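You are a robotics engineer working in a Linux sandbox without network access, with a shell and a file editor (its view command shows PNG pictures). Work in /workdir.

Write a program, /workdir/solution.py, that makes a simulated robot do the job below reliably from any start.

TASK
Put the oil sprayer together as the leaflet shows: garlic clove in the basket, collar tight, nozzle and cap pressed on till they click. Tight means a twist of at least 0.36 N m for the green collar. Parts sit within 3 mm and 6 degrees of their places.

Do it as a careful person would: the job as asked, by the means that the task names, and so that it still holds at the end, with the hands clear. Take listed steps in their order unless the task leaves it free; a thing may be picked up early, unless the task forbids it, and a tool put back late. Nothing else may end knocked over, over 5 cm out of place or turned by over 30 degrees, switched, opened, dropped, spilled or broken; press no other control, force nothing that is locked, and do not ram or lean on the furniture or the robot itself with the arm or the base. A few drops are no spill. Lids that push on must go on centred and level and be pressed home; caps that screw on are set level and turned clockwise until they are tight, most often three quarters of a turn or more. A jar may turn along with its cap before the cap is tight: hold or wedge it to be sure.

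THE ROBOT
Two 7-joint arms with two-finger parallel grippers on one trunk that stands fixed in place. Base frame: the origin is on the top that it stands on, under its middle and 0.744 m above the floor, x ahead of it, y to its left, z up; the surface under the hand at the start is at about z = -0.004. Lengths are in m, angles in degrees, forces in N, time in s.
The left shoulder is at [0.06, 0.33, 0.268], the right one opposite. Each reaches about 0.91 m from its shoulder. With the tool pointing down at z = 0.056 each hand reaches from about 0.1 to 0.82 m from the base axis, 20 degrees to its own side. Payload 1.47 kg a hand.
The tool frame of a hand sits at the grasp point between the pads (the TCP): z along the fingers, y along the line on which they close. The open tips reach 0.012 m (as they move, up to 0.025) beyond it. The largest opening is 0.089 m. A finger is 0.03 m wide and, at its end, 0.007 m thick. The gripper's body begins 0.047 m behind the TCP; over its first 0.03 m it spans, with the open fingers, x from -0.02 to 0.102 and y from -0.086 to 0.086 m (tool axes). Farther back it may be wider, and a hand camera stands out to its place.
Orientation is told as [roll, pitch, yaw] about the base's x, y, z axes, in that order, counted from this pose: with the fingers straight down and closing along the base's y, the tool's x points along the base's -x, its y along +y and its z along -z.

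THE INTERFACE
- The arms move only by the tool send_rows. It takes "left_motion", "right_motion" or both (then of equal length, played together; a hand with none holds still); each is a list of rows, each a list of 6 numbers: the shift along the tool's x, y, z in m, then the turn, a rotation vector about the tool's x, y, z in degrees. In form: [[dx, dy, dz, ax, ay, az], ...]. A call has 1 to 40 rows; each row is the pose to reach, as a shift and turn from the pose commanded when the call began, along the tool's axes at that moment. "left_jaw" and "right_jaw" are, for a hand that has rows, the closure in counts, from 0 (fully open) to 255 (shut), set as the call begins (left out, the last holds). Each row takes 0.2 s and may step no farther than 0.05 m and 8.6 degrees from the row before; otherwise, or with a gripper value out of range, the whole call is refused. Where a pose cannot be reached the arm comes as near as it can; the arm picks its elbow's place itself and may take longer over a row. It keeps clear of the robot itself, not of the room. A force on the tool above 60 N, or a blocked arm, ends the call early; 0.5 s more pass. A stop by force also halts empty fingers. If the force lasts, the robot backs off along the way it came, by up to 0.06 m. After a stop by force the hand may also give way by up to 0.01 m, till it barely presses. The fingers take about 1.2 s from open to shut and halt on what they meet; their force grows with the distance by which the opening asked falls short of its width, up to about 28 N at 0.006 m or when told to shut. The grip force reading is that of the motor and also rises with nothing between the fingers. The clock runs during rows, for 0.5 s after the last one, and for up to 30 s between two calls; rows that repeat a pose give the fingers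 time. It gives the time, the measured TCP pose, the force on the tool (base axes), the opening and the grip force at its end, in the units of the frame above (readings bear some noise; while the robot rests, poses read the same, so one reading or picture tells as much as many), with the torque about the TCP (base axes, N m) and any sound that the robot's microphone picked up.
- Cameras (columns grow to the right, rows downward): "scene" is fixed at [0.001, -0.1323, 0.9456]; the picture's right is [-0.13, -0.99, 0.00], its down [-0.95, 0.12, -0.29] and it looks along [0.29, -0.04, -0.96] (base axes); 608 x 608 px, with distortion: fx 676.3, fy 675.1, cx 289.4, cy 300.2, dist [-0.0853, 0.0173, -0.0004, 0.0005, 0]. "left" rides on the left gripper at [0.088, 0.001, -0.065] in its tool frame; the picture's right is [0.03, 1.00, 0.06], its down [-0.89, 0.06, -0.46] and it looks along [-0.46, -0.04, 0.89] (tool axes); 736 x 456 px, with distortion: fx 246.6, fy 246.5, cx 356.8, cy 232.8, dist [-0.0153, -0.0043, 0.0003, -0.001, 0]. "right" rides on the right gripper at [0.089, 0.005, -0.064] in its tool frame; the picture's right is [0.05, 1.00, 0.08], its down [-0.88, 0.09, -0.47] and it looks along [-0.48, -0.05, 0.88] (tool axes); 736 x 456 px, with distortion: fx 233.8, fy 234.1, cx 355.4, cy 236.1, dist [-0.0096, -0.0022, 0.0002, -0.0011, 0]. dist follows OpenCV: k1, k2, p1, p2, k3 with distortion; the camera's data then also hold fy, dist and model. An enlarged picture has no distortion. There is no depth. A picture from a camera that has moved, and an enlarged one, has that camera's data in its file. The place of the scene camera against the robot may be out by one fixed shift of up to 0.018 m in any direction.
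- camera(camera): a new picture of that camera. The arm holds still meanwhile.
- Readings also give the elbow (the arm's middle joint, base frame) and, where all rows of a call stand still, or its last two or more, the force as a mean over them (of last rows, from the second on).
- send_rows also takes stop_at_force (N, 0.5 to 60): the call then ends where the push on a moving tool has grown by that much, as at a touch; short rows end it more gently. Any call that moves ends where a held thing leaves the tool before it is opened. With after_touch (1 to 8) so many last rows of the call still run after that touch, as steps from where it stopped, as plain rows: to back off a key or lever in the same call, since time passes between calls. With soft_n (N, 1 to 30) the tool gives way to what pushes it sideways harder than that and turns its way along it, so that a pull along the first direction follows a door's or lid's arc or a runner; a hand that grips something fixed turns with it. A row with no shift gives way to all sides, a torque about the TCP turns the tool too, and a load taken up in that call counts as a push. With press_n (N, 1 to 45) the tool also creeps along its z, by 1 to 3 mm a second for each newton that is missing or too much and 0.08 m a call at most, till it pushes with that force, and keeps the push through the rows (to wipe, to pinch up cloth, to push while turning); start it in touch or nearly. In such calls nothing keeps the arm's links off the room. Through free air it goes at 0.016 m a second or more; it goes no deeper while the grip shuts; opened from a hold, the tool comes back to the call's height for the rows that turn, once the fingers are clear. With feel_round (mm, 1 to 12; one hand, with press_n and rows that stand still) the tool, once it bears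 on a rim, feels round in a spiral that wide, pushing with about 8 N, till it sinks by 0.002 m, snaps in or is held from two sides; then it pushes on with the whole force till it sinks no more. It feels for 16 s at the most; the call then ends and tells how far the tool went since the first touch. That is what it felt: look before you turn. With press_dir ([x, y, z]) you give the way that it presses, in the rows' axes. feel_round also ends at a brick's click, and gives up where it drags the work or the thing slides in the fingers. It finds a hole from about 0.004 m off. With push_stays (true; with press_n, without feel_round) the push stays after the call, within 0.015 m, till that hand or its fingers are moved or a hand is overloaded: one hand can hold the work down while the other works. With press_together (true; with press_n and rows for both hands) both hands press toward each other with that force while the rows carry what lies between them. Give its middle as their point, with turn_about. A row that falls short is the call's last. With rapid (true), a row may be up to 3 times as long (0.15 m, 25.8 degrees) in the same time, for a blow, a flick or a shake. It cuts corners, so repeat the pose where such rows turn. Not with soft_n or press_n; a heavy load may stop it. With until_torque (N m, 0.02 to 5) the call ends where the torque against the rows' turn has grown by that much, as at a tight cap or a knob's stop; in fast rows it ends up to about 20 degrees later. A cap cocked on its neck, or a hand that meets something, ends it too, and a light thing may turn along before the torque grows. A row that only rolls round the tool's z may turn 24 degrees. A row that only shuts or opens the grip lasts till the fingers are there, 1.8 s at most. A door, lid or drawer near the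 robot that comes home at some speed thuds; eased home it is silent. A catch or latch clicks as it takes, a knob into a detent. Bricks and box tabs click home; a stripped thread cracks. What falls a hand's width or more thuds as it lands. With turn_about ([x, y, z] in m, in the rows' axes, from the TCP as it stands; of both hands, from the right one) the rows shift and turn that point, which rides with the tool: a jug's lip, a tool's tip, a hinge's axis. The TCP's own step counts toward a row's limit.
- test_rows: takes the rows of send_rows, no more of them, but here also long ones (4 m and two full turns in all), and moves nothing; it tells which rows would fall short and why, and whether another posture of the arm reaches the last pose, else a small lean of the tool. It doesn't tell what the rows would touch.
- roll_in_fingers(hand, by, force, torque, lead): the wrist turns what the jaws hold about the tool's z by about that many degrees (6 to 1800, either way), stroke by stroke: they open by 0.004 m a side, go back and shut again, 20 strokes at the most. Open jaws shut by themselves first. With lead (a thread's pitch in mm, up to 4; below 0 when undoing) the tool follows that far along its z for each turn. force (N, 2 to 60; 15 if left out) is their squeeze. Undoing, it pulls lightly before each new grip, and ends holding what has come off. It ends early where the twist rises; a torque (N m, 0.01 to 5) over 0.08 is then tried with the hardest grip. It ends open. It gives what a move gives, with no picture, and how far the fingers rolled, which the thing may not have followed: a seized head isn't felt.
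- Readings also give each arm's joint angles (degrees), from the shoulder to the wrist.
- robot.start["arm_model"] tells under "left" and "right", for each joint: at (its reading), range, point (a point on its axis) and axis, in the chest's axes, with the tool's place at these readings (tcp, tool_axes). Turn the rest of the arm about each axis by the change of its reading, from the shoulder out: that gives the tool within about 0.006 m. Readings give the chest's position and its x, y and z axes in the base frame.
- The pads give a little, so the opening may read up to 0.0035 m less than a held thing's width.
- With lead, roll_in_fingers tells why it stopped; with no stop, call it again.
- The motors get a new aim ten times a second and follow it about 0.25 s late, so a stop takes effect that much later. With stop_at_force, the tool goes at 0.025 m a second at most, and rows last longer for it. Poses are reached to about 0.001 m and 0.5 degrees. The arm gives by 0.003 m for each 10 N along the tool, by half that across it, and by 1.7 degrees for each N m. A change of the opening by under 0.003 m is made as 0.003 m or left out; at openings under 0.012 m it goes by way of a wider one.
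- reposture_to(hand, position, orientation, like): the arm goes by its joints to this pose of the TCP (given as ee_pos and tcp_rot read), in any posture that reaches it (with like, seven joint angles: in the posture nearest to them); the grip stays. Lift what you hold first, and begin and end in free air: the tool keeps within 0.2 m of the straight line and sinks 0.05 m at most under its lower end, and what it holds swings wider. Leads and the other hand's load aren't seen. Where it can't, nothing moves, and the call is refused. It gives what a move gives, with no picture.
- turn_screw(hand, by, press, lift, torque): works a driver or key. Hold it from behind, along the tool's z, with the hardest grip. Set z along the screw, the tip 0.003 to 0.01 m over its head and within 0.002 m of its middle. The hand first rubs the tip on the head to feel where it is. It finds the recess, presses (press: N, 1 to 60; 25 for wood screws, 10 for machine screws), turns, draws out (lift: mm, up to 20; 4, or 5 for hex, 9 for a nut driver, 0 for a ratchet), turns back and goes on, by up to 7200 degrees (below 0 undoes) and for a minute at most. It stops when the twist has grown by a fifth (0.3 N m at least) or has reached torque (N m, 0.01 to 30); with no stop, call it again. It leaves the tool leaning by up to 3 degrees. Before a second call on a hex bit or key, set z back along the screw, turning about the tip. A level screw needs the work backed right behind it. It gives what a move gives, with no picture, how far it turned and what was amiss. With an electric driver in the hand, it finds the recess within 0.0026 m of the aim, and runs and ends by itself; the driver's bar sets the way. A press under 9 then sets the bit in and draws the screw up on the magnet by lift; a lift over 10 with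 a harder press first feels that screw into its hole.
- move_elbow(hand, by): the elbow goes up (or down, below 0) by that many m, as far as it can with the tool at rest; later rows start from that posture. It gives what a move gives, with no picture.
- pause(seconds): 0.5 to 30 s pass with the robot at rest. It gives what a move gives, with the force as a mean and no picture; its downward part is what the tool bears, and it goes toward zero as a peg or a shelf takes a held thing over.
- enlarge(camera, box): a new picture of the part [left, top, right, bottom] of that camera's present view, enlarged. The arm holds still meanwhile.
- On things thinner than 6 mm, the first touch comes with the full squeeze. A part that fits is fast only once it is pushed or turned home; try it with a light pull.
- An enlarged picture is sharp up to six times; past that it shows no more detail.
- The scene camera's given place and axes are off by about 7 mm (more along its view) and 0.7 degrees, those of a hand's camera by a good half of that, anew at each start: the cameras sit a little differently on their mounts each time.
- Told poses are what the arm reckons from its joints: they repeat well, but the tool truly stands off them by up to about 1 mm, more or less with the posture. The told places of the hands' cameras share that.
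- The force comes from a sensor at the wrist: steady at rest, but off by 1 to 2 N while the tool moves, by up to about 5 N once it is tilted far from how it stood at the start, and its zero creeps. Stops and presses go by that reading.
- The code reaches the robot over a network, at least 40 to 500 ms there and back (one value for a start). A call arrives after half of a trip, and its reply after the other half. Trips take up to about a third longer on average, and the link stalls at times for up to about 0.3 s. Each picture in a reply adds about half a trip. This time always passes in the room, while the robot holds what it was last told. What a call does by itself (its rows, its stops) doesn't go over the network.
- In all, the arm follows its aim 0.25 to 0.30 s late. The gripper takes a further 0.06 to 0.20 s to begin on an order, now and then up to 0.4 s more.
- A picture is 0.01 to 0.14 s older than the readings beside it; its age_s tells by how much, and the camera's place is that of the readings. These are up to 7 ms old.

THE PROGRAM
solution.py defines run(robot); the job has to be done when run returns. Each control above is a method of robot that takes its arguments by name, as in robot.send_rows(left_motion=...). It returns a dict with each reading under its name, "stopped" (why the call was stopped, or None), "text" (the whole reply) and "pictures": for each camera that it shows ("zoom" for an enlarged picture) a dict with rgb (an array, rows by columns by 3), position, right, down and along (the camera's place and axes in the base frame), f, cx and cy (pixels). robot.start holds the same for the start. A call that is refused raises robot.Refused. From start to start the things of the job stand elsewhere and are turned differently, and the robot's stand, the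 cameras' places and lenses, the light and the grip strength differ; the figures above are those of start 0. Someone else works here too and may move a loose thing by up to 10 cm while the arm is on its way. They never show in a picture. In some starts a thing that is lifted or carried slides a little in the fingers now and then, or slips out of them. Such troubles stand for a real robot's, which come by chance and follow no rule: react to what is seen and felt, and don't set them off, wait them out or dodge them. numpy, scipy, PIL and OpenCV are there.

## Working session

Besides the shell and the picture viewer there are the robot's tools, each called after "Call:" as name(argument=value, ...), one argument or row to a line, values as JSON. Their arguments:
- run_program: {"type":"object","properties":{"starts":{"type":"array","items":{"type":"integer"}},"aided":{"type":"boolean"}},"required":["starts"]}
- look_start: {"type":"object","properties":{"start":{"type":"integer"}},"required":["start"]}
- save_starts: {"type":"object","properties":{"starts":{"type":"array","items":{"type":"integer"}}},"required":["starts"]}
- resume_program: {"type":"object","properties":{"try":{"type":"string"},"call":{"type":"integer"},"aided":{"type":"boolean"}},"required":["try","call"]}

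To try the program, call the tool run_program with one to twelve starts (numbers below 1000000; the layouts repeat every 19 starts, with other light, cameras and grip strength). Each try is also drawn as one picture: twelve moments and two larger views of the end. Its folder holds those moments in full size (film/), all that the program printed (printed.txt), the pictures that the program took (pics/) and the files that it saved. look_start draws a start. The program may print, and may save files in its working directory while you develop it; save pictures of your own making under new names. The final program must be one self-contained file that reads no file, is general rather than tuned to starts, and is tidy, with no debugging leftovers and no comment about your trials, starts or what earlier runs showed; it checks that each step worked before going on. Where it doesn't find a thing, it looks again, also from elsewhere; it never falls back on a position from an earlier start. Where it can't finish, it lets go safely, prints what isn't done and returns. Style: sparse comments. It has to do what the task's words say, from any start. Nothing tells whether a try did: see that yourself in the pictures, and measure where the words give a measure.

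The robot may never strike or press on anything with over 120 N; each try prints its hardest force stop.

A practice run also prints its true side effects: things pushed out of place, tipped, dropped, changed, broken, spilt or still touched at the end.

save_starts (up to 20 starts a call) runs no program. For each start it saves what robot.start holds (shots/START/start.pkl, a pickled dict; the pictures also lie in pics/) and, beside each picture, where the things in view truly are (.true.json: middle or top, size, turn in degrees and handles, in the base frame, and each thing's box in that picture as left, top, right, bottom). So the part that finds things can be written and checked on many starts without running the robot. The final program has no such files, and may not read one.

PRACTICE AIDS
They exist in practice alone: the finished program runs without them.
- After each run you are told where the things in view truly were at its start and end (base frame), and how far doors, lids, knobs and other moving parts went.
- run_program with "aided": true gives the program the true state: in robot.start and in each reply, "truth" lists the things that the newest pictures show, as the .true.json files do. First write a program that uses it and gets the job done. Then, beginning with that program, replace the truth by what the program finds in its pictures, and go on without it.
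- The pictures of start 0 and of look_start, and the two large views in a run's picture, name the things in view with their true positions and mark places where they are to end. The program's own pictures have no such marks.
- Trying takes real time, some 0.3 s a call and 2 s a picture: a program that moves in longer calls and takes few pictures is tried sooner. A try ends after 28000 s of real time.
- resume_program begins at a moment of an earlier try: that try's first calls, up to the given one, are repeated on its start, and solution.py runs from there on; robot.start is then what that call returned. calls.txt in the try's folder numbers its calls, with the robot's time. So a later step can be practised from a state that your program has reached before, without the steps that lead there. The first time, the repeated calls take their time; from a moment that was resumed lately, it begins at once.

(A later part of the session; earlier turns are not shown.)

```bash
cd /workdir && for s in 5 11 38 41 42 44 47 48 50; do echo "== $s"; awk '/STEP install nozzle/{c++} c>=1&&c<=2' runs/025_start$s/notes.txt | grep -vE "SURVEY|grip|carry|STEP" | cut -c1-150 | head -22; done
```

```text
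== 5
240 961s confirm nozzle k1.035 tilt 0.0 (0) err[-0.3 -0.2 -0.7] 0.5156
242 967s confirm nozzle k1.035 tilt 0.0 (0) err[-0.5 -0.6 -0.7] 0.5916
248 984s confirm pump k1.037 tilt 0.0 (0) err[0.7 0.3 -0.1] 0.4354
249 985s held nozzle k1.035 tilt 0.2 (0) err[-0.5 0.7 -1.0] 0.5107 moved[0.0 0.3 -0.0]
251 994s lowered nozzle k1.035 tilt 0.2 (3) err[-0.1 0.7 -1.2] 0.004326 (0, 0)
254 998s inspect nozzle k1.039 tilt 2.2 (3) err[-1.5 0.4 -2.9] 0.4727 moved[-0.5 0.3 2.6]
255 998s inspect nozzle k1.039 tilt 2.2 (3) err[-1.6 0.3 -3.0] 0.4709 moved[-0.1 -0.1 2.4]
261 1013s push [-2.3 -0.3 13.8] [-0.0002 -0.0004 -0.0062]
265 1020s inspect nozzle k1.039 tilt 0.4 (0) err[-0.9 0.5 -0.9] 0.5057 moved[0.2 0.2 -1.5]
268 1021s confirm cap k1.033 tilt 0.0 (0) err[-0.0 0.6 -1.6] 0.458
270 1026s confirm cap k1.042 tilt 0.0 (0) err[-0.0 0.1 -1.4] 0.6494
276 1036s confirm collar k1.037 tilt 0.5 (0) err[-0.2 0.1 -1.1] 0.5233
277 1037s held cap k1.043 tilt 0.5 (0) err[-0.7 -0.2 -0.9] 0.5883 moved[0.4 -0.2 0.5]
280 1044s lowered cap k1.043 tilt 0.4 (0) err[-0.6 -0.2 -0.5] 0.001173 (0, 0)
283 1048s inspect cap k1.039 tilt 0.2 (0) err[-0.8 0.2 -0.9] 0.6208 moved[0.3 0.3 0.9]
284 1049s inspect cap k1.039 tilt 0.2 (0) err[-0.8 0.3 -1.1] 0.6197 moved[-0.2 0.1 0.7]
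293 1068s push [-3.4 -2.1 37.8] [-0.0002 -0.0003 -0.0014]
297 1075s inspect cap k1.038 tilt 0.2 (0) err[0.6 0.3 -0.9] 0.625 moved[0.2 -0.1 -0.1]
299 1078s END bas[1.0 0.0 -0.6] t0 clo[2.0 -1.0 -2.7] t120 sea[1.0 0.0 -0.9] t0 pum[1.0 0.0 -0.6] t0 col[0.0 0.0 -1.6] t0 noz[1.0 0.0 -0.6] t0 cap[0.0
== 11
192 904s confirm nozzle k0.960 tilt 0.0 (0) err[0.7 -0.3 0.6] 0.5174
194 910s confirm nozzle k0.956 tilt 0.0 (0) err[0.8 0.0 0.5] 0.6501
200 928s confirm pump k0.963 tilt 0.0 (0) err[0.9 0.4 0.8] 0.4911
201 929s held nozzle k0.956 tilt 1.8 (0) err[-0.2 0.3 -0.2] 0.4383 moved[0.1 0.2 -0.4]
203 941s lowered nozzle k0.956 tilt 1.9 (3) err[0.5 -0.0 -0.5] 0.008014 (0, 0)
205 948s push [-1.5  0.6 12.4] [-0.0003  0.0001 -0.0017]
212 968s inspect nozzle k0.962 tilt 1.9 (90) err[-184.6 -47.9 134.8] 0.2432 moved[1.0 -0.3 -2.7]
212 968s TROUBLE the nozzle does not sit in its place
246 1020s inspect nozzle k0.962 tilt 1.1 (90) err[174.4 -81.2 133.4] 0.2224 moved[0.9 -0.0 -4.1]
246 1020s TROUBLE the nozzle was not found
== 38
258 1032s confirm nozzle k0.995 tilt 0.0 (0) err[0.2 -0.7 0.4] 0.5712
260 1037s confirm nozzle k0.991 tilt 0.0 (0) err[0.3 -0.5 0.4] 0.5608
266 1052s confirm pump k0.997 tilt 0.0 (0) err[1.2 0.3 0.2] 0.4169
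267 1053s held nozzle k0.991 tilt 0.6 (0) err[0.6 0.4 0.3] 0.4176 moved[-0.1 0.3 0.1]
270 1066s lowered nozzle k0.991 tilt 0.5 (3) err[-0.0 -0.0 -0.0] 0.008843 (0, 0)
272 1072s push [-1.7  0.8 11.4] [ 0.0001  0.0002 -0.0015]
279 1090s inspect nozzle k0.996 tilt 2.3 (3) err[-0.3 0.5 -1.3] 0.4461 moved[0.8 -0.1 8.5]
279 1090s TROUBLE the nozzle does not sit in its place
315 1150s inspect nozzle k0.997 tilt 2.0 (3) err[-1.8 -0.1 -2.3] 0.4882 moved[-2.3 -0.2 7.5]
319 1153s confirm nozzle k0.997 tilt 2.0 (3) err[-1.1 0.5 -2.3] 0.4396
321 1156s confirm nozzle k0.999 tilt 2.0 (3) err[-1.9 0.3 -2.3] 0.5251
327 1175s confirm pump k0.997 tilt 0.0 (0) err[1.7 0.6 0.3] 0.5244
328 1176s held nozzle k1.000 tilt 2.0 (2) err[-2.1 0.7 -1.5] 0.5417 moved[0.1 0.4 -0.0]
330 1186s lowered nozzle k1.000 tilt 2.0 (3) err[-1.6 0.8 -2.2] 0.007568 (0, 0)
332 1194s push [-0.8 -0.6 12.8] [ 0.0008 -0.0001 -0.0006]
336 1207s confirm pump k0.997 tilt 0.0 (0) err[1.5 0.6 0.4] 0.5364
337 1208s held nozzle k1.000 tilt 7.4 (9) err[-2.5 0.6 -1.9] 0.5358 moved[0.8 0.1 0.4]
340 1220s lowered nozzle k1.000 tilt 0.3 (2) err[-1.7 0.4 -2.6] 0.007101 (0, 0)
342 1228s push [-1.7 -0.9 13.1] [ 0.0006  0.0001 -0.0004]
346 1242s confirm pump k0.997 tilt 0.0 (0) err[0.8 0.7 0.4] 0.5512
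347 1243s held nozzle k0.999 tilt 0.7 (8) err[-2.3 0.0 -2.8] 0.5186 moved[-0.3 -0.1 0.8]
349 1254s lowered nozzle k0.999 tilt 0.7 (9) err[-2.3 0.9 -2.0] 0.006718 (1.3, 0)
== 41
227 1048s confirm nozzle k0.931 tilt 0.0 (0) err[0.1 0.3 1.0] 0.4726
229 1053s confirm nozzle k0.928 tilt 0.0 (0) err[0.0 0.1 0.9] 0.6301
235 1067s confirm pump k0.934 tilt 0.0 (0) err[-0.1 0.3 1.0] 0.4469
236 1068s held nozzle k0.928 tilt 1.6 (0) err[-0.5 0.3 0.9] 0.5115 moved[0.1 0.1 -0.0]
239 1080s lowered nozzle k0.928 tilt 1.6 (0) err[-0.3 -0.3 0.4] 0.00865 (0, 0)
241 1087s push [-1.2 -1.7 12.1] [-0.0002  0.     -0.0015]
247 1102s inspect nozzle k0.934 tilt 0.2 (0) err[-2.7 -0.4 -2.8] 0.5246 moved[-1.9 -0.0 5.4]
247 1102s TROUBLE the nozzle does not sit in its place
283 1159s inspect nozzle k0.933 tilt 0.3 (0) err[-1.5 -0.1 -1.9] 0.4345 moved[-1.7 0.3 6.3]
288 1165s confirm nozzle k0.933 tilt 0.3 (0) err[-1.7 0.6 -1.9] 0.4606
290 1168s confirm nozzle k0.934 tilt 0.3 (0) err[-2.2 0.9 -1.9] 0.5927
296 1190s confirm pump k0.934 tilt 0.0 (0) err[1.0 0.0 1.1] 0.5702
297 1192s held nozzle k0.934 tilt 1.2 (1) err[-2.7 0.2 -1.1] 0.4391 moved[0.2 -0.1 0.9]
300 1205s lowered nozzle k0.934 tilt 1.2 (1) err[-2.4 -0.2 -1.4] 0.006808 (0, 0)
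303 1210s inspect nozzle k0.933 tilt 1.4 (90) err[-31.2 27.0 137.5] 0.2071 moved[0.4 -0.1 -1.3]
303 1210s TROUBLE the nozzle does not sit in its place
== 42
335 1274s confirm nozzle k1.006 tilt 0.0 (0) err[0.3 0.2 -0.2] 0.5349
337 1279s confirm nozzle k1.006 tilt 0.0 (0) err[-0.1 0.2 -0.2] 0.6042
343 1295s confirm pump k1.009 tilt 0.0 (0) err[1.3 0.6 1.9] 0.4656
344 1296s held nozzle k1.006 tilt 0.6 (1) err[-0.1 -0.2 -1.0] 0.4906 moved[0.0 -0.1 0.0]
349 1316s lowered nozzle k1.006 tilt 0.6 (1) err[1.0 0.2 -0.6] 0.006025 (0, 0)
352 1320s inspect nozzle k1.009 tilt 0.5 (1) err[-0.9 0.2 -2.0] 0.4554 moved[-0.1 0.5 3.6]
352 1320s TROUBLE the nozzle does not sit in its place
386 1374s inspect nozzle k1.009 tilt 0.4 (1) err[-0.0 0.7 0.6] 0.545 moved[-0.1 0.0 6.2]
390 1378s confirm nozzle k1.009 tilt 0.4 (1) err[0.4 0.1 0.6] 0.4319
392 1381s confirm nozzle k1.007 tilt 0.4 (1) err[0.6 0.2 0.5] 0.4468
398 1398s confirm pump k1.009 tilt 0.0 (0) err[33.5 -2.0 -28.0] 0.2159
398 1398s TROUBLE the pump is no longer where it was
413 1478s END bas[-1.0 1.0 0.8] t1 clo[-2.0 0.0 -0.3] t61 sea[0.0 2.0 1.1] t1 pum[0.0 2.0 0.5] t1 col[0.0 2.0 1.2] t1 noz[1.0 2.0 6.1] t1 BAD cap[154.
== 44
260 1079s confirm nozzle k0.972 tilt 0.0 (0) err[0.0 -0.6 0.0] 0.5774
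262 1084s confirm nozzle k0.970 tilt 0.0 (0) err[0.0 0.1 -0.0] 0.6516
268 1099s confirm pump k0.977 tilt 0.0 (0) err[0.8 -0.0 1.2] 0.4355
269 1100s held nozzle k0.969 tilt 0.2 (0) err[0.4 0.0 1.0] 0.3159 moved[-0.1 -0.7 0.8]
271 1109s lowered nozzle k0.969 tilt 0.2 (0) err[0.2 -1.0 1.0] 0.009799 (0, 0)
273 1115s push [-1.  -0.1 12.4] [-0.0001  0.     -0.0018]
278 1126s inspect nozzle k0.975 tilt 0.2 (0) err[-1.8 -0.0 -2.9] 0.5684 moved[-2.0 0.8 6.9]
278 1126s TROUBLE the nozzle does not sit in its place
314 1187s inspect nozzle k0.975 tilt 0.8 (0) err[-0.2 0.0 -1.1] 0.5562 moved[0.3 -0.7 8.7]
318 1191s confirm nozzle k0.975 tilt 0.8 (0) err[-0.5 -0.2 -1.1] 0.4416
320 1194s confirm nozzle k0.975 tilt 0.8 (0) err[-0.7 -0.3 -1.1] 0.4918
326 1212s confirm pump k0.977 tilt 0.0 (0) err[1.2 -0.1 1.4] 0.5925
327 1213s held nozzle k0.975 tilt 2.4 (2) err[-1.4 -0.4 -1.0] 0.4613 moved[0.4 0.2 -0.1]
332 1232s lowered nozzle k0.975 tilt 2.4 (2) err[-1.5 0.1 -1.1] 0.008607 (0, 0)
334 1240s push [ 0.  -1.4 14.2] [ 0.0007  0.0003 -0.0006]
338 1253s confirm pump k0.978 tilt 0.0 (0) err[1.0 -0.8 1.5] 0.5864
339 1255s held nozzle k0.975 tilt 4.8 (5) err[-0.3 -0.4 -1.1] 0.5196 moved[0.2 -0.1 0.2]
342 1268s lowered nozzle k0.975 tilt 0.2 (1) err[-0.8 -0.8 -1.5] 0.008121 (0, 0)
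344 1275s push [-0.9 -2.3 15. ] [-0.0005  0.0009 -0.0001]
348 1288s confirm pump k0.978 tilt 0.0 (0) err[1.1 -0.6 1.6] 0.6068
349 1289s held nozzle k0.975 tilt 2.7 (3) err[-1.1 -0.7 -1.3] 0.436 moved[0.2 -0.3 0.4]
351 1299s lowered nozzle k0.975 tilt 2.7 (3) err[-0.9 -0.9 -2.4] 0.007157 (1.3, 0)
== 47
282 1237s confirm nozzle k0.968 tilt 0.0 (0) err[0.4 -0.4 -0.1] 0.5091
284 1243s confirm nozzle k0.965 tilt 0.0 (0) err[0.1 0.6 -0.2] 0.6052
290 1261s confirm pump k0.971 tilt 0.0 (0) err[0.8 0.2 0.3] 0.4201
291 1262s held nozzle k0.965 tilt 0.7 (0) err[0.1 0.0 -0.3] 0.4684 moved[-0.1 0.1 -0.0]
296 1282s lowered nozzle k0.965 tilt 0.7 (1) err[-0.3 -0.1 -1.0] 0.008347 (0, 0)
298 1291s push [-0.7 -1.2 12.5] [ 0.0002  0.0003 -0.0019]
304 1308s inspect nozzle k0.970 tilt 1.4 (2) err[-0.8 -0.2 -1.2] 0.4676 moved[0.5 0.0 8.1]
304 1308s TROUBLE the nozzle does not sit in its place
340 1367s inspect nozzle k0.970 tilt 1.0 (2) err[-1.3 -0.3 -2.5] 0.5647 moved[-1.9 0.3 6.8]
345 1373s confirm nozzle k0.970 tilt 1.0 (2) err[-1.3 0.3 -2.5] 0.417
347 1375s confirm nozzle k0.972 tilt 1.0 (2) err[-2.0 0.7 -2.4] 0.5751
353 1391s confirm pump k0.971 tilt 0.0 (0) err[0.5 -0.0 0.3] 0.5653
354 1392s held nozzle k0.973 tilt 1.7 (2) err[-2.5 0.1 -1.4] 0.552 moved[0.1 0.2 1.3]
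359 1410s lowered nozzle k0.973 tilt 1.7 (2) err[-2.5 0.8 -1.2] 0.008065 (0, 0)
361 1416s push [-0.4 -1.1 11.1] [ 0.0003  0.0003 -0.0021]
366 1427s inspect nozzle k0.970 tilt 0.6 (1) err[-1.7 0.7 -2.0] 0.5567 moved[-0.0 0.1 7.2]
366 1427s TROUBLE the nozzle does not sit in its place
== 48
207 923s confirm nozzle k0.939 tilt 0.0 (0) err[0.1 0.2 -0.8] 0.4482
209 929s confirm nozzle k0.939 tilt 0.0 (0) err[-0.1 0.2 -0.8] 0.518
215 945s confirm pump k0.943 tilt 0.0 (0) err[2.0 0.2 2.2] 0.4279
216 946s held nozzle k0.939 tilt 0.7 (1) err[-0.6 0.5 -0.9] 0.4862 moved[0.0 0.7 0.3]
219 958s lowered nozzle k0.939 tilt 0.7 (1) err[-0.0 0.3 -0.8] 0.008335 (0, 0)
221 964s push [ 0.4  0.4 11.3] [ 0.0006  0.0002 -0.0027]
225 972s inspect nozzle k0.943 tilt 0.6 (1) err[-2.1 0.2 -3.1] 0.4397 moved[-2.7 -0.3 3.0]
226 972s inspect nozzle k0.943 tilt 0.7 (1) err[-3.1 0.4 -4.3] 0.4497 moved[-1.0 0.1 1.8]
234 991s push [ 0.8  0.1 20.8] [ 0.0002  0.0005 -0.0059]
238 998s inspect nozzle k0.943 tilt 1.6 (1) err[0.3 0.7 -1.0] 0.4296 moved[0.9 -1.5 -0.9]
242 1000s confirm cap k0.943 tilt 0.0 (0) err[-0.0 -0.1 -0.6] 0.5616
244 1005s confirm cap k0.952 tilt 0.0 (0) err[-0.4 0.4 -0.4] 0.5775
250 1015s confirm collar k0.943 tilt 0.6 (0) err[0.6 0.8 -0.6] 0.5094
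251 1016s held cap k0.952 tilt 0.4 (0) err[-0.8 0.4 -0.6] 0.6106 moved[0.2 0.2 -0.0]
254 1024s lowered cap k0.952 tilt 0.4 (0) err[-0.2 1.3 -0.6] 0.00159 (0, 0)
257 1028s inspect cap k0.944 tilt 0.3 (0) err[0.2 1.0 0.0] 0.6395 moved[0.3 -0.4 2.4]
258 1029s inspect cap k0.944 tilt 0.3 (0) err[0.3 1.0 0.0] 0.6367 moved[-0.1 -0.0 2.5]
265 1047s push [ 1.2 -0.7 19.1] [ 0.      0.0003 -0.0022]
267 1052s TROUBLE the right hand met something on its way
301 1100s inspect cap k0.943 tilt 0.4 (0) err[0.6 0.5 -0.6] 0.593 moved[1.1 0.7 0.8]
303 1102s END bas[0.0 0.0 -0.3] t0 clo[0.0 0.0 -1.2] t60 sea[0.0 -1.0 -0.2] t0 pum[1.0 -1.0 -0.6] t0 col[0.0 0.0 -0.5] t0 noz[0.0 -1.0 0.1] t1 cap[0.0
== 50
199 916s confirm nozzle k1.031 tilt 0.0 (0) err[-0.2 -0.3 -0.0] 0.4903
201 922s confirm nozzle k1.030 tilt 0.0 (0) err[-0.3 0.0 -0.1] 0.6058
207 939s confirm pump k1.035 tilt 0.0 (0) err[0.2 0.9 0.8] 0.488
208 940s held nozzle k1.030 tilt 2.4 (2) err[-0.7 0.8 -1.4] 0.5445 moved[0.3 0.4 0.3]
210 950s lowered nozzle k1.030 tilt 2.5 (6) err[-0.3 0.7 -0.8] 0.004543 (0, 0)
213 954s inspect nozzle k1.035 tilt 3.6 (6) err[-1.6 0.9 -3.4] 0.4373 moved[0.1 -0.5 2.9]
214 955s inspect nozzle k1.035 tilt 3.5 (6) err[-1.4 1.0 -3.2] 0.4348 moved[0.1 0.0 3.1]
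219 964s push [-1.1  0.7  6.2] [-0.0005  0.0001 -0.0048]
223 971s inspect nozzle k1.035 tilt 0.8 (1) err[-0.2 0.4 -0.7] 0.4299 moved[0.3 0.4 0.5]
226 975s confirm cap k1.032 tilt 0.0 (0) err[0.4 0.8 -0.7] 0.4957
228 979s confirm cap k1.036 tilt 0.0 (0) err[0.3 0.9 -0.5] 0.6007
234 989s confirm collar k1.035 tilt 0.4 (0) err[0.2 0.8 -0.4] 0.5292
235 990s held cap k1.036 tilt 0.2 (0) err[-0.2 -0.1 -0.0] 0.5403 moved[0.2 0.4 0.8]
237 997s lowered cap k1.036 tilt 0.2 (0) err[0.6 0.3 0.2] 0.001797 (0, 0)
240 1002s inspect cap k1.036 tilt 0.1 (0) err[0.1 0.5 -0.4] 0.6225 moved[0.0 -0.1 1.3]
241 1003s inspect cap k1.036 tilt 0.1 (0) err[0.1 0.5 -0.3] 0.6228 moved[-0.0 0.1 1.4]
248 1018s push [-1.8 -0.2 22.7] [ 0.      0.0006 -0.0009]
252 1025s inspect cap k1.035 tilt 0.2 (0) err[0.4 0.6 -0.3] 0.6473 moved[0.3 0.2 0.3]
254 1028s END bas[1.0 0.0 -0.6] t0 clo[1.0 3.0 -1.7] t60 sea[1.0 0.0 -0.9] t0 pum[1.0 0.0 -0.6] t0 col[0.0 0.0 -0.6] t0 noz[1.0 0.0 0.4] t1 cap[0.0 0.
```

```bash
cd /workdir && cat dev/lg.sh; dev/lg.sh 025_start11 199 212 | cut -c1-260; echo; dev/lg.sh 025_start38 266 279 | cut -c1-260;  echo; dev/lg.sh 025_start41 296 303 | cut -c1-260; echo;  dev/lg.sh 025_start48 258 268 | cut -c1-300
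```

```text
#!/bin/bash
# lg.sh run from to
awk -v a=$2 -v b=$3 '{n=($1=="#")?$2:$1} n+0>=a && n+0<=b' /workdir/runs/$1/log.txt | cut -c1-${4:-200}
199 (3.9) send 380.5 r [246.0 -350.0 201.4] [-0.3 0.0 -130.0] F[-1.0 0.0 0.0] T[0.01 -0.15 0.00] g15.2 q[8 -65 -12 166 -11 79 -45]   nozzle 246 -350 180 y-166.0 t0
200 (1.0) enla  nozzle 246 -350 180 y-166.0 t0
# 200 confirm pump k0.963 tilt 0.0 (0) err[0.9 0.4 0.8] 0.4911
201 (0.8) enla  nozzle 246 -350 180 y-166.0 t0
# 201 held nozzle k0.956 tilt 1.8 (0) err[-0.2 0.3 -0.2] 0.4383 moved[0.1 0.2 -0.4]
202 (6.0) send 382.4 r [267.9 -325.7 183.6] [-0.3 0.0 -130.0] F[-1.2 -0.2 0.1] T[0.03 -0.18 -0.01] g15.2 q[12 -57 -10 166 -8 71 -41]   nozzle 268 -326 162 y-166.0 t0
203 (6.2) send 383.8 r [268.7 -325.7 176.1] [-0.4 0.0 -130.0] F[-1.7 0.4 1.6] T[0.04 -0.15 0.00] g15.2 q[12 -57 -10 167 -8 70 -41] row 4: touch  nozzle 268 -326 155 y-165.0 t3
# 203 lowered nozzle k0.956 tilt 1.9 (3) err[0.5 -0.0 -0.5] 0.008014 (0, 0)
204 (3.7) send 384.6 r [268.7 -326.0 175.0] [-0.2 0.2 -130.0] F[-1.7 1.7 7.3] T[0.05 -0.11 0.00] g15.2 q[11 -57 -10 167 -9 69 -41]   nozzle 268 -326 154 y-165.0 t3
205 (3.8) send 385.3 r [268.4 -325.6 174.4] [-0.1 0.2 -130.0] F[-2.7 0.4 12.5] T[0.01 -0.09 0.00] g15.2 q[11 -57 -10 168 -9 69 -41]   nozzle 268 -326 153 y-165.0 t3
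# 205 push [-1.5  0.6 12.4] [-0.0003  0.0001 -0.0017]
206 (3.9) send 386.1 r [267.9 -325.2 175.7] [-0.2 0.1 -130.0] F[-0.1 -0.4 2.7] T[0.02 -0.20 0.00] g15.2 q[11 -57 -10 167 -9 70 -41]   nozzle 268 -326 154 y-165.0 t3
207 (3.9) send 386.9 r [268.2 -325.3 176.0] [-0.3 0.0 -130.0] F[-0.2 -0.4 1.2] T[0.04 -0.18 0.00] g15.2 q[12 -57 -10 167 -9 70 -41]   nozzle 268 -326 155 y-165.0 t3
208 (3.8) send 387.7 r [269.1 -325.8 176.1] [-0.4 -0.1 -130.0] F[-2.1 0.0 1.4] T[0.03 -0.17 0.00] g15.2 q[12 -56 -10 167 -8 70 -41]   nozzle 269 -326 155 y-165.0 t3
209 (3.2) send 388.5 r [269.2 -325.8 177.3] [-0.3 0.0 -130.0] F[-1.2 -0.2 -0.2] T[0.04 -0.17 0.00] g15.2 q[12 -57 -10 167 -8 70 -41]   nozzle 269 -326 156 y-165.0 t3
210 (2.9) send 389.7 r [269.2 -325.8 177.3] [-0.3 0.0 -130.0] F[-1.2 -0.2 0.0] T[0.03 -0.18 -0.01] g27.2 q[12 -57 -10 167 -8 70 -41]  {'heard': 'thud'} nozzle 355 -159 11 y-8.0 t85
211 (0.8) send 390.9 r [268.9 -325.9 227.3] [-0.3 0.0 -129.9] F[-1.1 -0.4 0.0] T[0.07 -0.17 0.00] g27.2 q[12 -58 -9 159 -7 78 -41]   nozzle 350 -153 9 y59.0 t90
212 (0.9) enla  nozzle 350 -153 9 y59.0 t90
# 212 inspect nozzle k0.962 tilt 1.9 (90) err[-184.6 -47.9 134.8] 0.2432 moved[1.0 -0.3 -2.7]
# 212 TROUBLE the nozzle does not sit in its place

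266 (0.7) enla  nozzle 352 -325 186 y7.0 t0
# 266 confirm pump k0.997 tilt 0.0 (0) err[1.2 0.3 0.2] 0.4169
267 (0.8) enla  nozzle 352 -325 186 y7.0 t0
# 267 held nozzle k0.991 tilt 0.6 (0) err[0.6 0.4 0.3] 0.4176 moved[-0.1 0.3 0.1]
268 (4.4) send 540.5 r [381.5 -318.2 187.4] [-0.1 -0.4 -170.1] F[0.4 0.0 0.2] T[0.01 0.05 0.01] g16.1 q[8 -26 -5 149 -3 58 -6]   nozzle 382 -318 167 y7.0 t0
269 (3.1) send 541.5 r [382.4 -318.9 187.3] [-0.1 -0.4 -170.1] F[0.5 0.0 0.2] T[0.01 0.06 0.01] g16.1 q[8 -26 -5 149 -3 58 -6]   nozzle 382 -319 167 y7.0 t0
270 (5.3) send 542.9 r [382.8 -319.4 180.3] [-0.1 -0.4 -170.1] F[0.3 0.4 1.5] T[0.04 0.08 0.01] g16.1 q[8 -26 -5 149 -3 56 -6] row 4: touch  nozzle 383 -319 160 y7.0 t3
# 270 lowered nozzle k0.991 tilt 0.5 (3) err[-0.0 -0.0 -0.0] 0.008843 (0, 0)
271 (3.4) send 543.9 r [382.5 -319.0 179.2] [0.0 -0.2 -170.1] F[0.0 -0.1 7.4] T[0.04 0.12 0.01] g16.1 q[8 -26 -5 150 -3 56 -6]   nozzle 383 -319 159 y7.0 t2
272 (3.2) send 544.8 r [382.9 -319.2 178.8] [-0.1 0.0 -170.1] F[-1.2 0.8 11.6] T[0.05 0.11 0.01] g16.1 q[8 -26 -5 150 -3 56 -6]   nozzle 383 -319 159 y7.0 t2
# 272 push [-1.7  0.8 11.4] [ 0.0001  0.0002 -0.0015]
273 (3.7) send 545.7 r [382.2 -319.2 179.7] [0.0 -0.3 -170.1] F[0.6 0.5 2.7] T[-0.01 -0.05 0.01] g16.1 q[8 -26 -5 150 -3 56 -6]   nozzle 382 -319 159 y7.0 t2
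274 (3.2) send 546.6 r [382.0 -319.7 180.2] [-0.1 -0.4 -170.1] F[0.8 0.1 1.4] T[0.08 0.02 0.01] g16.1 q[7 -26 -5 150 -3 56 -6]   nozzle 382 -320 160 y7.0 t3
275 (3.2) send 547.5 r [382.8 -319.0 180.5] [-0.1 -0.5 -170.1] F[0.2 -0.2 1.0] T[0.01 0.01 0.01] g16.1 q[8 -26 -5 149 -3 56 -6]   nozzle 383 -319 160 y7.0 t3
276 (3.0) send 548.4 r [382.6 -319.2 181.2] [-0.1 -0.4 -170.1] F[0.1 -0.1 0.0] T[0.03 0.01 0.01] g16.1 q[8 -26 -5 149 -3 57 -6]   nozzle 382 -319 161 y7.0 t3
277 (3.3) send 549.8 r [382.7 -319.2 181.2] [-0.1 -0.4 -170.1] F[0.2 -0.1 0.0] T[0.03 0.03 0.01] g28.1 q[8 -26 -5 149 -3 57 -6]   nozzle 383 -319 161 y6.0 t3
278 (0.8) send 551.1 r [382.8 -319.2 231.1] [-0.1 -0.4 -170.1] F[0.6 -0.3 0.3] T[0.05 0.08 0.02] g28.1 q[7 -29 -5 143 -2 66 -6]   nozzle 383 -319 161 y6.0 t3
279 (0.6) enla  nozzle 383 -319 161 y6.0 t3
# 279 inspect nozzle k0.996 tilt 2.3 (3) err[-0.3 0.5 -1.3] 0.4461 moved[0.8 -0.1 8.5]
# 279 TROUBLE the nozzle does not sit in its place

296 (0.7) enla  nozzle 211 -246 179 y-91.0 t1
# 296 confirm pump k0.934 tilt 0.0 (0) err[1.0 0.0 1.1] 0.5702
297 (1.0) enla  nozzle 212 -246 179 y-91.0 t1
# 297 held nozzle k0.934 tilt 1.2 (1) err[-2.7 0.2 -1.1] 0.4391 moved[0.2 -0.1 0.9]
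298 (4.4) send 568.4 r [235.3 -232.3 177.8] [0.1 0.2 -149.9] F[0.9 0.1 0.4] T[-0.02 0.12 0.02] g14.8 q[19 -60 9 168 8 72 -9]   nozzle 238 -231 159 y-91.0 t1
299 (3.1) send 569.2 r [235.7 -231.6 177.9] [0.1 0.1 -149.9] F[1.0 0.1 0.3] T[-0.03 0.14 0.02] g14.8 q[19 -60 9 168 8 71 -9]   nozzle 238 -231 159 y-91.0 t1
300 (6.0) send 570.7 r [236.5 -231.5 169.4] [0.1 0.1 -149.9] F[1.1 0.1 0.6] T[-0.03 0.18 0.02] g14.8 q[19 -59 10 169 9 70 -9] row 4: touch  nozzle 239 -230 151 y-91.0 t1
# 300 lowered nozzle k0.934 tilt 1.2 (1) err[-2.4 -0.2 -1.4] 0.006808 (0, 0)
301 (2.8) send 572.0 r [236.5 -231.5 169.3] [0.1 0.1 -149.9] F[1.1 0.1 0.3] T[-0.02 0.16 0.02] g26.9 q[19 -59 10 169 9 70 -9]  {'heard': 'thud'} nozzle 275 -240 7 y-129.0 t74
302 (0.8) send 573.2 r [235.9 -231.6 219.5] [0.1 0.2 -149.9] F[1.1 0.5 0.5] T[-0.09 0.16 0.01] g26.9 q[19 -60 8 162 7 78 -9]   nozzle 277 -239 4 y-81.0 t90
303 (0.7) enla  nozzle 277 -239 4 y-81.0 t90
# 303 inspect nozzle k0.933 tilt 1.4 (90) err[-31.2 27.0 137.5] 0.2071 moved[0.4 -0.1 -1.3]
# 303 TROUBLE the nozzle does not sit in its place

258 (0.7) enla  cap 286 -265 142 y-38.0 t0
# 258 inspect cap k0.944 tilt 0.3 (0) err[0.3 1.0 0.0] 0.6367 moved[-0.1 -0.0 2.5]
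259 (0.8) send 472.8 r [291.2 -269.4 230.1] [0.0 -17.1 130.0] F[-0.5 -0.1 0.2] T[0.02 -0.07 -0.05] g51.4 q[-2 -39 3 150 15 81 46]   cap 286 -265 142 y-38.0 t0
260 (0.8) send 474.2 r [286.6 -264.7 229.9] [0.0 -0.2 129.9] F[-0.5 -0.4 -0.1] T[0.08 -0.07 -0.01] g16.3 q[-2 -51 14 156 11 75 54]   cap 286 -265 142 y-38.0 t0
261 (1.1) send 476.3 r [287.1 -264.8 199.9] [0.0 -0.2 130.0] F[-0.8 -0.1 0.4] T[0.03 -0.12 -0.01] g16.3 q[-1 -51 15 160 12 70 54]   cap 286 -265 142 y-38.0 t0
262 (3.3) send 478.4 r [288.1 -264.5 186.2] [0.0 -0.2 130.0] F[-0.3 -1.0 1.3] T[0.11 -0.07 0.00] g16.3 q[-1 -50 15 162 13 67 54] row 7: touch  cap 287 -265 142 y-38.0 t0
263 (3.0) send 479.3 r [288.3 -264.7 185.9] [-0.3 0.0 130.0] F[-0.2 -0.4 7.1] T[0.03 -0.07 0.00] g16.3 q[-1 -50 15 162 13 67 54]   cap 287 -265 142 y-38.0 t0
264 (2.9) send 480.1 r [289.5 -264.4 185.5] [-0.6 0.2 130.0] F[-1.3 -0.5 16.5] T[0.08 0.01 0.00] g16.6 q[-1 -50 15 162 13 66 54]   cap 288 -264 142 y-38.0 t0
265 (5.8) send 481.7 r [288.1 -264.2 184.0] [-1.0 0.5 130.1] F[0.4 -0.8 19.5] T[0.16 -0.08 -0.01] g18.9 q[-0 -51 15 163 13 66 54]  {'heard': 'snap'} cap 289 -263 141 y-38.0 t0
# 265 push [ 1.2 -0.7 19.1] [ 0.      0.0003 -0.0022]
266 (3.2) send 482.6 r [287.3 -265.4 184.6] [-0.3 0.2 130.1] F[-0.9 0.0 4.9] T[0.07 -0.02 0.00] g11.8 q[-1 -50 15 163 13 67 54]   cap 287 -265 141 y-38.0 t0
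267 (2.3) send 483.5 r [286.1 -265.5 202.5] [0.1 0.0 130.1] F[-0.2 -0.5 0.0] T[0.07 -0.03 0.00] g15.9 q[-1 -51 15 160 12 71 54] row 2: the held thing left the tool  cap 286 -264 141 y-38.0 t0
# 267 TROUBLE the right hand met something on its way
268 (0.9) send 485.1 r [285.8 -266.0 299.7] [0.0 0.1 130.1] F[-0.6 -0.4 0.2] T[0.06 -0.08 0.00] g15.9 q[-2 -51 12 144 9 86 54]   cap 286 -264 141 y-38.0 t0
```

```bash
cd /workdir && for p in "38 84 89" "39 34 38" "41 60 65" "44 77 82" "45 49 54" "46 34 45"; do set -- $p; echo "== $1"; dev/lg.sh 025_start$1 $2 $3 400| grep -v enla | sed -E 's/T\[[^]]*\]//; s/q\[[^]]*\]//' | cut -c1-230; done
```

```text
== 38
# 84 confirm basket k0.997 tilt 0.0 (0) err[0.9 0.6 0.9] 0.4965
85 (1.8) send 172.6 r [380.2 -327.6 152.6] [0.1 -16.8 89.5] F[-0.1 -0.2 -0.3]  g15.6    clove 381 -320 130 y-97.0 t5
86 (0.9) send 173.5 r [380.4 -327.3 152.9] [0.1 -16.8 89.5] F[-0.1 0.1 -0.3]  g15.6    clove 381 -319 130 y-97.0 t5
87 (0.9) send 174.4 r [381.3 -328.0 153.0] [0.1 -16.8 89.5] F[0.0 0.0 -0.2]  g15.6    clove 382 -320 130 y-97.0 t5
88 (0.8) send 175.3 r [381.3 -327.9 153.0] [0.1 -16.8 89.6] F[-0.1 0.0 -0.4]  g15.6    clove 382 -320 130 y-97.0 t5
89 (2.0) send 176.8 r [380.9 -328.8 144.5] [0.1 -16.8 89.5] F[0.3 0.1 0.4]  g0.0  row 3: the held thing left the tool {'heard': 'thud'} clove 385 -321 21 y-90.0 t0
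# 89 TROUBLE the part slipped out of the fingers
== 39
34 (2.3) send 82.0 r [401.8 -118.7 139.7] [-0.1 -0.2 -150.0] F[0.1 0.3 -0.1]  g50.0    basket 402 -119 47 y106.0 t0
# 35 confirm basket k0.938 tilt 0.0 (0) err[0.7 0.1 0.0] 0.5608
36 (1.0) send 84.1 r [402.7 -118.4 114.1] [-0.1 -0.3 -150.0] F[0.0 0.2 -0.1]  g50.0    basket 402 -119 47 y106.0 t0
37 (1.5) send 86.1 r [402.6 -118.3 114.1] [0.2 -0.2 -150.0] F[0.1 0.0 0.1]  g37.3    basket 402 -119 47 y106.0 t0
# 37 carry 0.025 [225.3 -155.7 131.0] h30 p-0 s0
38 (1.6) send 87.9 r [401.7 -118.8 215.7] [0.2 0.3 -150.0] F[0.3 0.0 -0.3]  g14.8  row 6: the held thing left the tool  basket 425 -21 20 y165.0 t95
# 38 TROUBLE the part slipped out of the fingers
== 41
60 (2.1) send 128.8 r [274.5 -317.5 165.1] [-0.2 -9.9 172.0] F[-0.1 0.5 0.0]  g13.2    clove 270 -317 140 y-12.0 t1
61 (2.4) send 131.1 r [238.4 -235.0 164.7] [0.0 -10.0 172.0] F[0.5 0.3 0.0]  g13.2    clove 234 -235 140 y-12.0 t1
62 (1.2) send 132.3 r [208.8 -231.5 164.8] [-0.1 -10.0 172.0] F[0.0 0.1 0.1]  g13.2    clove 205 -231 140 y-12.0 t1
# 63 confirm basket k0.934 tilt 0.0 (0) err[0.4 0.5 0.3] 0.5631
64 (1.6) send 134.1 r [239.4 -236.3 146.8] [-0.1 -9.9 171.9] F[-0.1 0.3 0.1]  g13.2    clove 235 -236 122 y-12.0 t1
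65 (1.9) send 135.7 r [239.6 -236.5 136.7] [0.0 -10.0 172.0] F[0.0 0.4 0.3]  g0.0  row 3: touch  clove 232 -234 20 y100.0 t65
# 65 TROUBLE the part slipped out of the fingers
== 44
77 (4.7) send 158.7 r [242.9 -2.1 45.1] [0.1 0.0 -120.0] F[0.0 -0.2 0.0]  g52.4    seal 242 0 -3 y-109.0 t0
# 78 confirm seal k0.974 tilt 0.0 (0) err[-0.4 0.3 0.6] 0.7295
79 (0.8) send 160.1 r [241.2 0.4 45.4] [0.1 0.1 -120.0] F[0.0 -0.1 -0.2]  g52.9    seal 242 0 -3 y-109.0 t0
80 (1.1) send 161.9 r [241.1 -0.8 19.0] [0.1 0.0 -120.0] F[-0.3 0.1 -0.6]  g52.9    seal 242 0 -3 y-109.0 t0
81 (1.7) send 163.9 r [241.1 -1.0 18.8] [0.1 0.0 -120.0] F[-0.1 0.1 -0.1]  g39.2    seal 242 0 -2 y-108.0 t1
# 81 carry 0.025 [206.5 -140.8 135.5] h60 p0 s0
82 (2.1) send 165.8 r [242.0 -0.6 141.4] [0.3 0.0 -120.0] F[-0.1 -0.2 0.3]  g16.5  row 7: the held thing left the tool  seal 242 0 -2 y-108.0 t1
# 82 TROUBLE the part slipped out of the fingers
== 45
# 49 confirm basket k1.006 tilt 0.0 (0) err[0.3 0.1 0.8] 0.6296
50 (2.6) send 118.2 r [353.4 -512.2 142.9] [-0.1 0.0 150.0] F[0.2 -0.1 -0.2]  g53.7    basket 353 -513 46 y-16.0 t0
# 51 confirm basket k1.003 tilt 0.0 (0) err[0.2 0.2 0.7] 0.5531
52 (1.3) send 120.8 r [353.9 -512.8 116.4] [0.0 0.0 150.0] F[-0.2 -0.2 -0.1]  g53.7    basket 353 -513 46 y-16.0 t0
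53 (1.9) send 123.0 r [353.6 -513.1 116.9] [-0.1 0.0 150.0] F[0.1 -0.2 0.2]  g39.6    basket 353 -513 46 y-15.0 t0
# 53 carry 0.025 [240.6 -180.0 134.4] h-30 p0 s0
54 (1.9) send 124.9 r [353.3 -512.2 201.4] [-0.1 0.3 150.0] F[0.3 -0.2 -0.2]  g15.6  row 5: the held thing left the tool  basket 325 -585 11 y-21.0 t88
# 54 TROUBLE the part slipped out of the fingers
== 46
# 34 confirm bottle k1.067 tilt 0.0 (0) err[0.2 -0.6 0.9] 0.512
35 (1.4) send 82.7 r [382.1 -486.4 134.2] [0.0 0.0 149.8] F[0.1 0.1 0.4]  g56.8    bottle 382 -486 62 y-31.0 t0
36 (2.9) send 85.5 r [382.4 -486.9 133.8] [0.0 -0.1 149.8] F[-0.1 0.1 0.0]  g45.2    bottle 382 -486 62 y-31.0 t0
# 36 carry 0.025 [200.5 -120.3 137.0] h-30 p-0 s0
37 (2.6) send 87.9 r [382.2 -487.0 187.9] [0.0 -0.1 149.8] F[0.0 0.1 -2.6]  g45.2    bottle 382 -486 116 y-31.0 t0
38 (5.6) send 93.0 r [198.8 -120.2 187.5] [0.0 -0.1 149.8] F[-0.1 0.1 -2.5]  g45.2    bottle 198 -120 116 y-31.0 t0
39 (2.4) send 95.1 r [200.6 -120.8 158.2] [0.0 0.0 149.8] F[-0.1 0.2 -2.6]  g45.2    bottle 200 -120 87 y-31.0 t0
# 40 held bottle k1.069 tilt 0.3 (0) err[0.6 -0.7 0.1] 0.5634 moved[0.5 -0.2 -0.1]
41 (1.4) send 96.7 r [201.1 -120.0 148.9] [0.0 0.0 149.8] F[0.0 0.1 -2.5]  g45.2    bottle 201 -119 77 y-31.0 t0
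42 (1.7) send 98.3 r [201.4 -119.4 138.7] [0.0 0.0 149.8] F[0.0 0.2 -2.5]  g45.2  row 4: touch  bottle 201 -119 67 y-31.0 t0
43 (1.6) send 99.6 r [201.3 -119.4 138.8] [0.0 0.0 149.8] F[-0.2 0.0 0.3]  g58.1    bottle 195 -119 66 y-31.0 t6
44 (1.3) send 100.9 r [201.4 -119.8 188.4] [0.0 0.0 149.7] F[0.1 0.2 0.0]  g58.1    bottle 193 -120 65 y-30.0 t8
# 45 confirm bottle k1.070 tilt 0.0 (8) err[-3.7 -2.3 -2.7] 0.2419
# 45 TROUBLE the bottle is no longer where it was
```

```bash
cd /workdir && sed -n '/STEP install seal/,/STEP install collar/p' runs/025_start42/notes.txt | cut -c1-170; grep -A4 "collar is no longer" runs/025_start42/notes.txt | cut -c1-200; grep -B3 "collar is no longer" runs/025_start42/notes.txt | cut -c1-200; head -30 runs/025_start42/printed.txt | cut -c1-200; dev/lg.sh 025_start42 398 413 400| grep -v enla | sed -E 's/T\[[^]]*\]//' | cut -c1-230; grep -h bore runs/025_*/notes.txt
```

```text
91 325s STEP install seal
94 329s grip 0.01763 [325.6 -394.1 26.7] h10 p0 s0
95 330s confirm seal k1.006 tilt 0.0 (0) err[0.5 0.1 0.4] 0.6825
97 335s confirm seal k1.010 tilt 0.0 (0) err[0.6 -0.2 0.5] 0.7188
99 339s carry 0.025 [219.6 -159.7 147.1] h40 p0 s0
103 351s confirm basket k1.011 tilt 0.0 (0) err[0.9 -0.1 2.1] 0.4765
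104 353s held seal k1.011 tilt 0.4 (0) err[-0.4 0.8 0.3] 0.5904 moved[0.1 0.3 3.0]
107 359s lowered seal k1.011 tilt 0.4 (0) err[-0.5 0.7 -0.0] 0.0064 (0, 0)
110 364s inspect seal k1.008 tilt 3.8 (11) err[2.0 0.0 -0.6] 0.5229 moved[0.8 0.0 3.8]
110 364s TROUBLE the seal does not sit in its place
139 418s SURVEY table -0.0001 k 1.009 true 0.0000 1.017 missing ['seal']
139 418s STEP install seal
142 431s inspect seal k1.010 tilt 10.0 (11) err[-0.2 1.1 -0.3] 0.7003 moved[-0.1 0.0 4.1]
145 436s grip 0.006234 [221.1 -158.8 145.6] h50 p0 s0
146 437s confirm seal k1.010 tilt 10.0 (11) err[0.7 -0.2 -0.4] 0.6121
148 440s confirm seal k1.004 tilt 10.0 (11) err[0.5 -0.2 -0.5] 0.5884
150 444s carry 0.025 [219.8 -160.5 145.5] h50 p0 s0
154 450s confirm basket k1.011 tilt 0.0 (0) err[0.3 0.0 2.0] 0.5441
155 451s held seal k0.985 tilt 12.5 (13) err[1.0 -0.6 -0.3] 0.5704 moved[-0.3 -0.0 2.8]
158 457s lowered seal k0.985 tilt 0.0 (1) err[0.4 0.2 0.1] 0.009766 (0, 0)
161 461s inspect seal k1.009 tilt 0.3 (0) err[0.2 0.3 0.0] 0.6837 moved[-0.1 0.3 0.5]
161 461s STEP install pump
164 465s grip 0.02351 [396.8 -184.9 70.8] h50 p0 s0
165 466s confirm pump k1.012 tilt 0.0 (0) err[0.2 0.6 0.8] 0.5777
167 470s confirm pump k1.012 tilt 0.0 (0) err[0.1 0.5 0.8] 0.5253
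169 473s carry 0.025 [220.2 -158.4 161.0] h50 p0 s0
173 481s confirm seal k1.010 tilt 0.0 (0) err[0.2 0.4 0.7] 0.7248
174 483s held pump k1.011 tilt 0.3 (0) err[-0.1 0.9 0.7] 0.4491 moved[-0.3 0.3 -0.3]
179 493s lowered pump k1.011 tilt 0.3 (0) err[0.1 0.7 0.2] 0.00056 (0, 0)
182 497s inspect pump k1.009 tilt 0.6 (0) err[1.5 0.3 1.0] 0.5054 moved[0.9 -0.7 1.4]
182 497s STEP install collar
188 509s TROUBLE the collar is no longer where it was
217 573s SURVEY table -0.0001 k 1.009 true 0.0000 1.017 missing []
217 573s STEP install collar
221 586s grip 0.01692 [253.7 -240.2 29.3] h-20 p-10 s0
222 587s confirm collar k1.005 tilt 0.0 (0) err[0.1 0.3 -0.5] 0.5335
185 502s grip 0.004728 [197.0 -263.4 28.2] h-20 p-24 s0
186 503s confirm collar k1.011 tilt 0.0 (0) err[0.8 0.9 0.2] 0.5217
188 509s confirm collar k1.016 tilt 0.0 (0) err[-40.8 -31.4 0.3] -0.2674
188 509s TROUBLE the collar is no longer where it was
Trouble: the seal does not sit in its place.
Trouble: the collar is no longer where it was.
Trouble: the nozzle does not sit in its place.
Trouble: the pump is no longer where it was.
Trouble: the right hand met something on its way.
Trouble: the right hand met something on its way.
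Trouble: the right hand met something on its way.
Trouble: the right hand met something on its way.
Not done: nozzle put on, nozzle clicked home, cap put on, cap clicked home
The hands are not clear: the right hand met something on its way.
                                                                                                                                                                                                        
# 398 confirm pump k1.009 tilt 0.0 (0) err[33.5 -2.0 -28.0] 0.2159
# 398 TROUBLE the pump is no longer where it was
# 398 carry 0.025 [180.0 -40.0 32.8] h50 p-0 s0
399 (4.3) send 744.3 r [201.6 -179.2 234.2] [0.0 -0.1 -129.7] F[-0.1 0.4 -2.3]  g15.9 q[48 -58 -1 158 -1 79 -2]   nozzle 202 -179 214 y-158.0 t1
400 (8.1) send 746.8 r [179.9 -39.3 233.8] [0.0 -0.1 -129.7] F[-0.3 0.1 -2.4]  g15.9 q[54 -32 11 144 6 67 11]   nozzle 180 -39 213 y-158.0 t1
401 (9.8) send 750.0 r [180.6 -39.2 184.8] [0.0 0.1 -129.7] F[-0.4 0.3 -2.5]  g15.9 q[54 -29 13 151 7 58 11] row 3: touch  nozzle 181 -39 164 y-158.0 t1
# 401 carry 0.025 [180.0 -40.1 32.8] h60 p0 s0
402 (3.8) send 751.3 r [180.2 -39.8 205.0] [0.0 0.0 -129.7] F[-0.3 0.6 -2.3]  g15.9 q[54 -30 12 148 7 62 11]   nozzle 180 -40 185 y-158.0 t1
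403 (3.8) send 752.6 r [180.0 -40.6 204.2] [0.0 0.0 -119.8] F[-0.6 0.2 -2.3]  g15.9 q[56 -30 11 149 6 62 2]   nozzle 180 -41 184 y-148.0 t1
404 (6.8) send 754.6 r [180.8 -39.2 184.8] [0.0 0.3 -119.9] F[-0.4 0.2 -2.4]  g15.9 q[56 -29 11 151 6 57 2] row 2: touch  nozzle 181 -39 164 y-148.0 t1
# 404 carry 0.025 [179.9 -40.2 32.8] h60 p0 s0
405 (4.5) send 755.9 r [180.3 -40.5 205.1] [0.1 0.1 -119.8] F[-0.4 0.1 -2.4]  g15.9 q[56 -30 11 148 6 62 2]   nozzle 181 -41 185 y-148.0 t1
406 (3.5) send 757.0 r [179.6 -39.4 204.5] [0.1 0.2 -119.8] F[-0.3 0.2 -2.4]  g15.9 q[56 -30 11 148 6 61 2]   nozzle 180 -39 184 y-148.0 t1
407 (6.6) send 759.0 r [180.4 -39.0 185.1] [0.1 0.1 -119.8] F[-0.4 0.2 -2.4]  g15.9 q[55 -29 12 151 6 58 2] row 2: touch  nozzle 180 -39 164 y-148.0 t1
# 407 carry 0.025 [180.0 -40.1 32.8] h60 p0 s0
408 (4.3) send 760.3 r [179.9 -39.5 204.8] [0.1 0.1 -119.8] F[-0.5 0.2 -2.4]  g15.9 q[55 -30 11 148 6 61 2]   nozzle 180 -40 184 y-148.0 t1
409 (3.3) send 761.4 r [179.4 -40.6 205.1] [0.1 0.1 -119.8] F[-0.5 0.1 -2.4]  g15.9 q[55 -31 11 149 6 62 2]   nozzle 180 -41 185 y-148.0 t1
410 (6.5) send 763.5 r [180.4 -39.6 184.2] [0.1 0.1 -119.8] F[-0.4 0.2 -2.4]  g15.9 q[55 -29 12 151 7 58 2] row 2: touch  nozzle 180 -40 164 y-148.0 t1
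# 410 carry 0.025 [180.0 -40.1 32.8] h60 p0 s0
411 (4.1) send 764.8 r [179.7 -40.7 204.2] [0.1 0.1 -119.9] F[-0.4 0.2 -2.4]  g15.9 q[55 -31 11 149 6 61 2]   nozzle 180 -41 184 y-148.0 t1
412 (3.2) send 765.9 r [180.3 -39.8 204.0] [-0.4 0.0 -119.8] F[-0.3 0.2 -2.4]  g15.9 q[55 -30 11 148 7 61 1]   nozzle 180 -40 183 y-148.0 t1
413 (6.0) send 767.9 r [180.6 -39.4 184.1] [-0.4 0.3 -119.8] F[-0.4 0.2 -2.1]  g15.9 q[55 -29 12 151 7 57 1] row 2: touch  nozzle 181 -40 164 y-148.0 t1
# 413 END bas[-1.0 1.0 0.8] t1 clo[-2.0 0.0 -0.3] t61 sea[0.0 2.0 1.1] t1 pum[0.0 2.0 0.5] t1 col[0.0 2.0 1.2] t1 noz[1.0 2.0 6.1] t1 BAD cap[154.0 -203.0 -134.3] t0 BAD [] 767.9
52 277s bore 0.1058 [4.3348 4.4885 5.395 ]
74 309s bore 0.3513 [3.4926 4.1195 5.5011]
71 303s bore 0.1096 [4.2743 4.6595 5.367 ]
122 409s bore 0.2107 [3.5076 4.1176 4.4858]
50 278s bore 0.04 [4.3969 4.4679 4.7898]
98 398s bore 0.3528 [3.3747 3.5229 5.0068]
71 296s bore 0.07619 [4.388  4.5237 5.0888]
91 325s bore 0.2959 [3.4332 4.1085 4.5256]
51 244s bore 0.01888 [4.2767 4.3702 4.4831]
72 274s bore 0.3073 [3.337  3.4493 4.5598]
67 321s bore 0.01907 [4.3256 4.4801 4.5778]
88 356s bore 0.3159 [3.3167 3.4042 4.4058]
52 274s bore 0.08434 [4.2438 4.4454 4.966 ]
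75 306s bore 0.3122 [3.3049 3.6105 4.6798]
68 298s bore 0.02407 [4.1368 4.3757 4.5032]
91 328s bore 0.3039 [3.3169 3.4144 4.3611]
52 272s bore 0.04455 [4.2312 4.3469 4.7151]
73 300s bore 0.3066 [3.4178 3.5582 4.8184]
```

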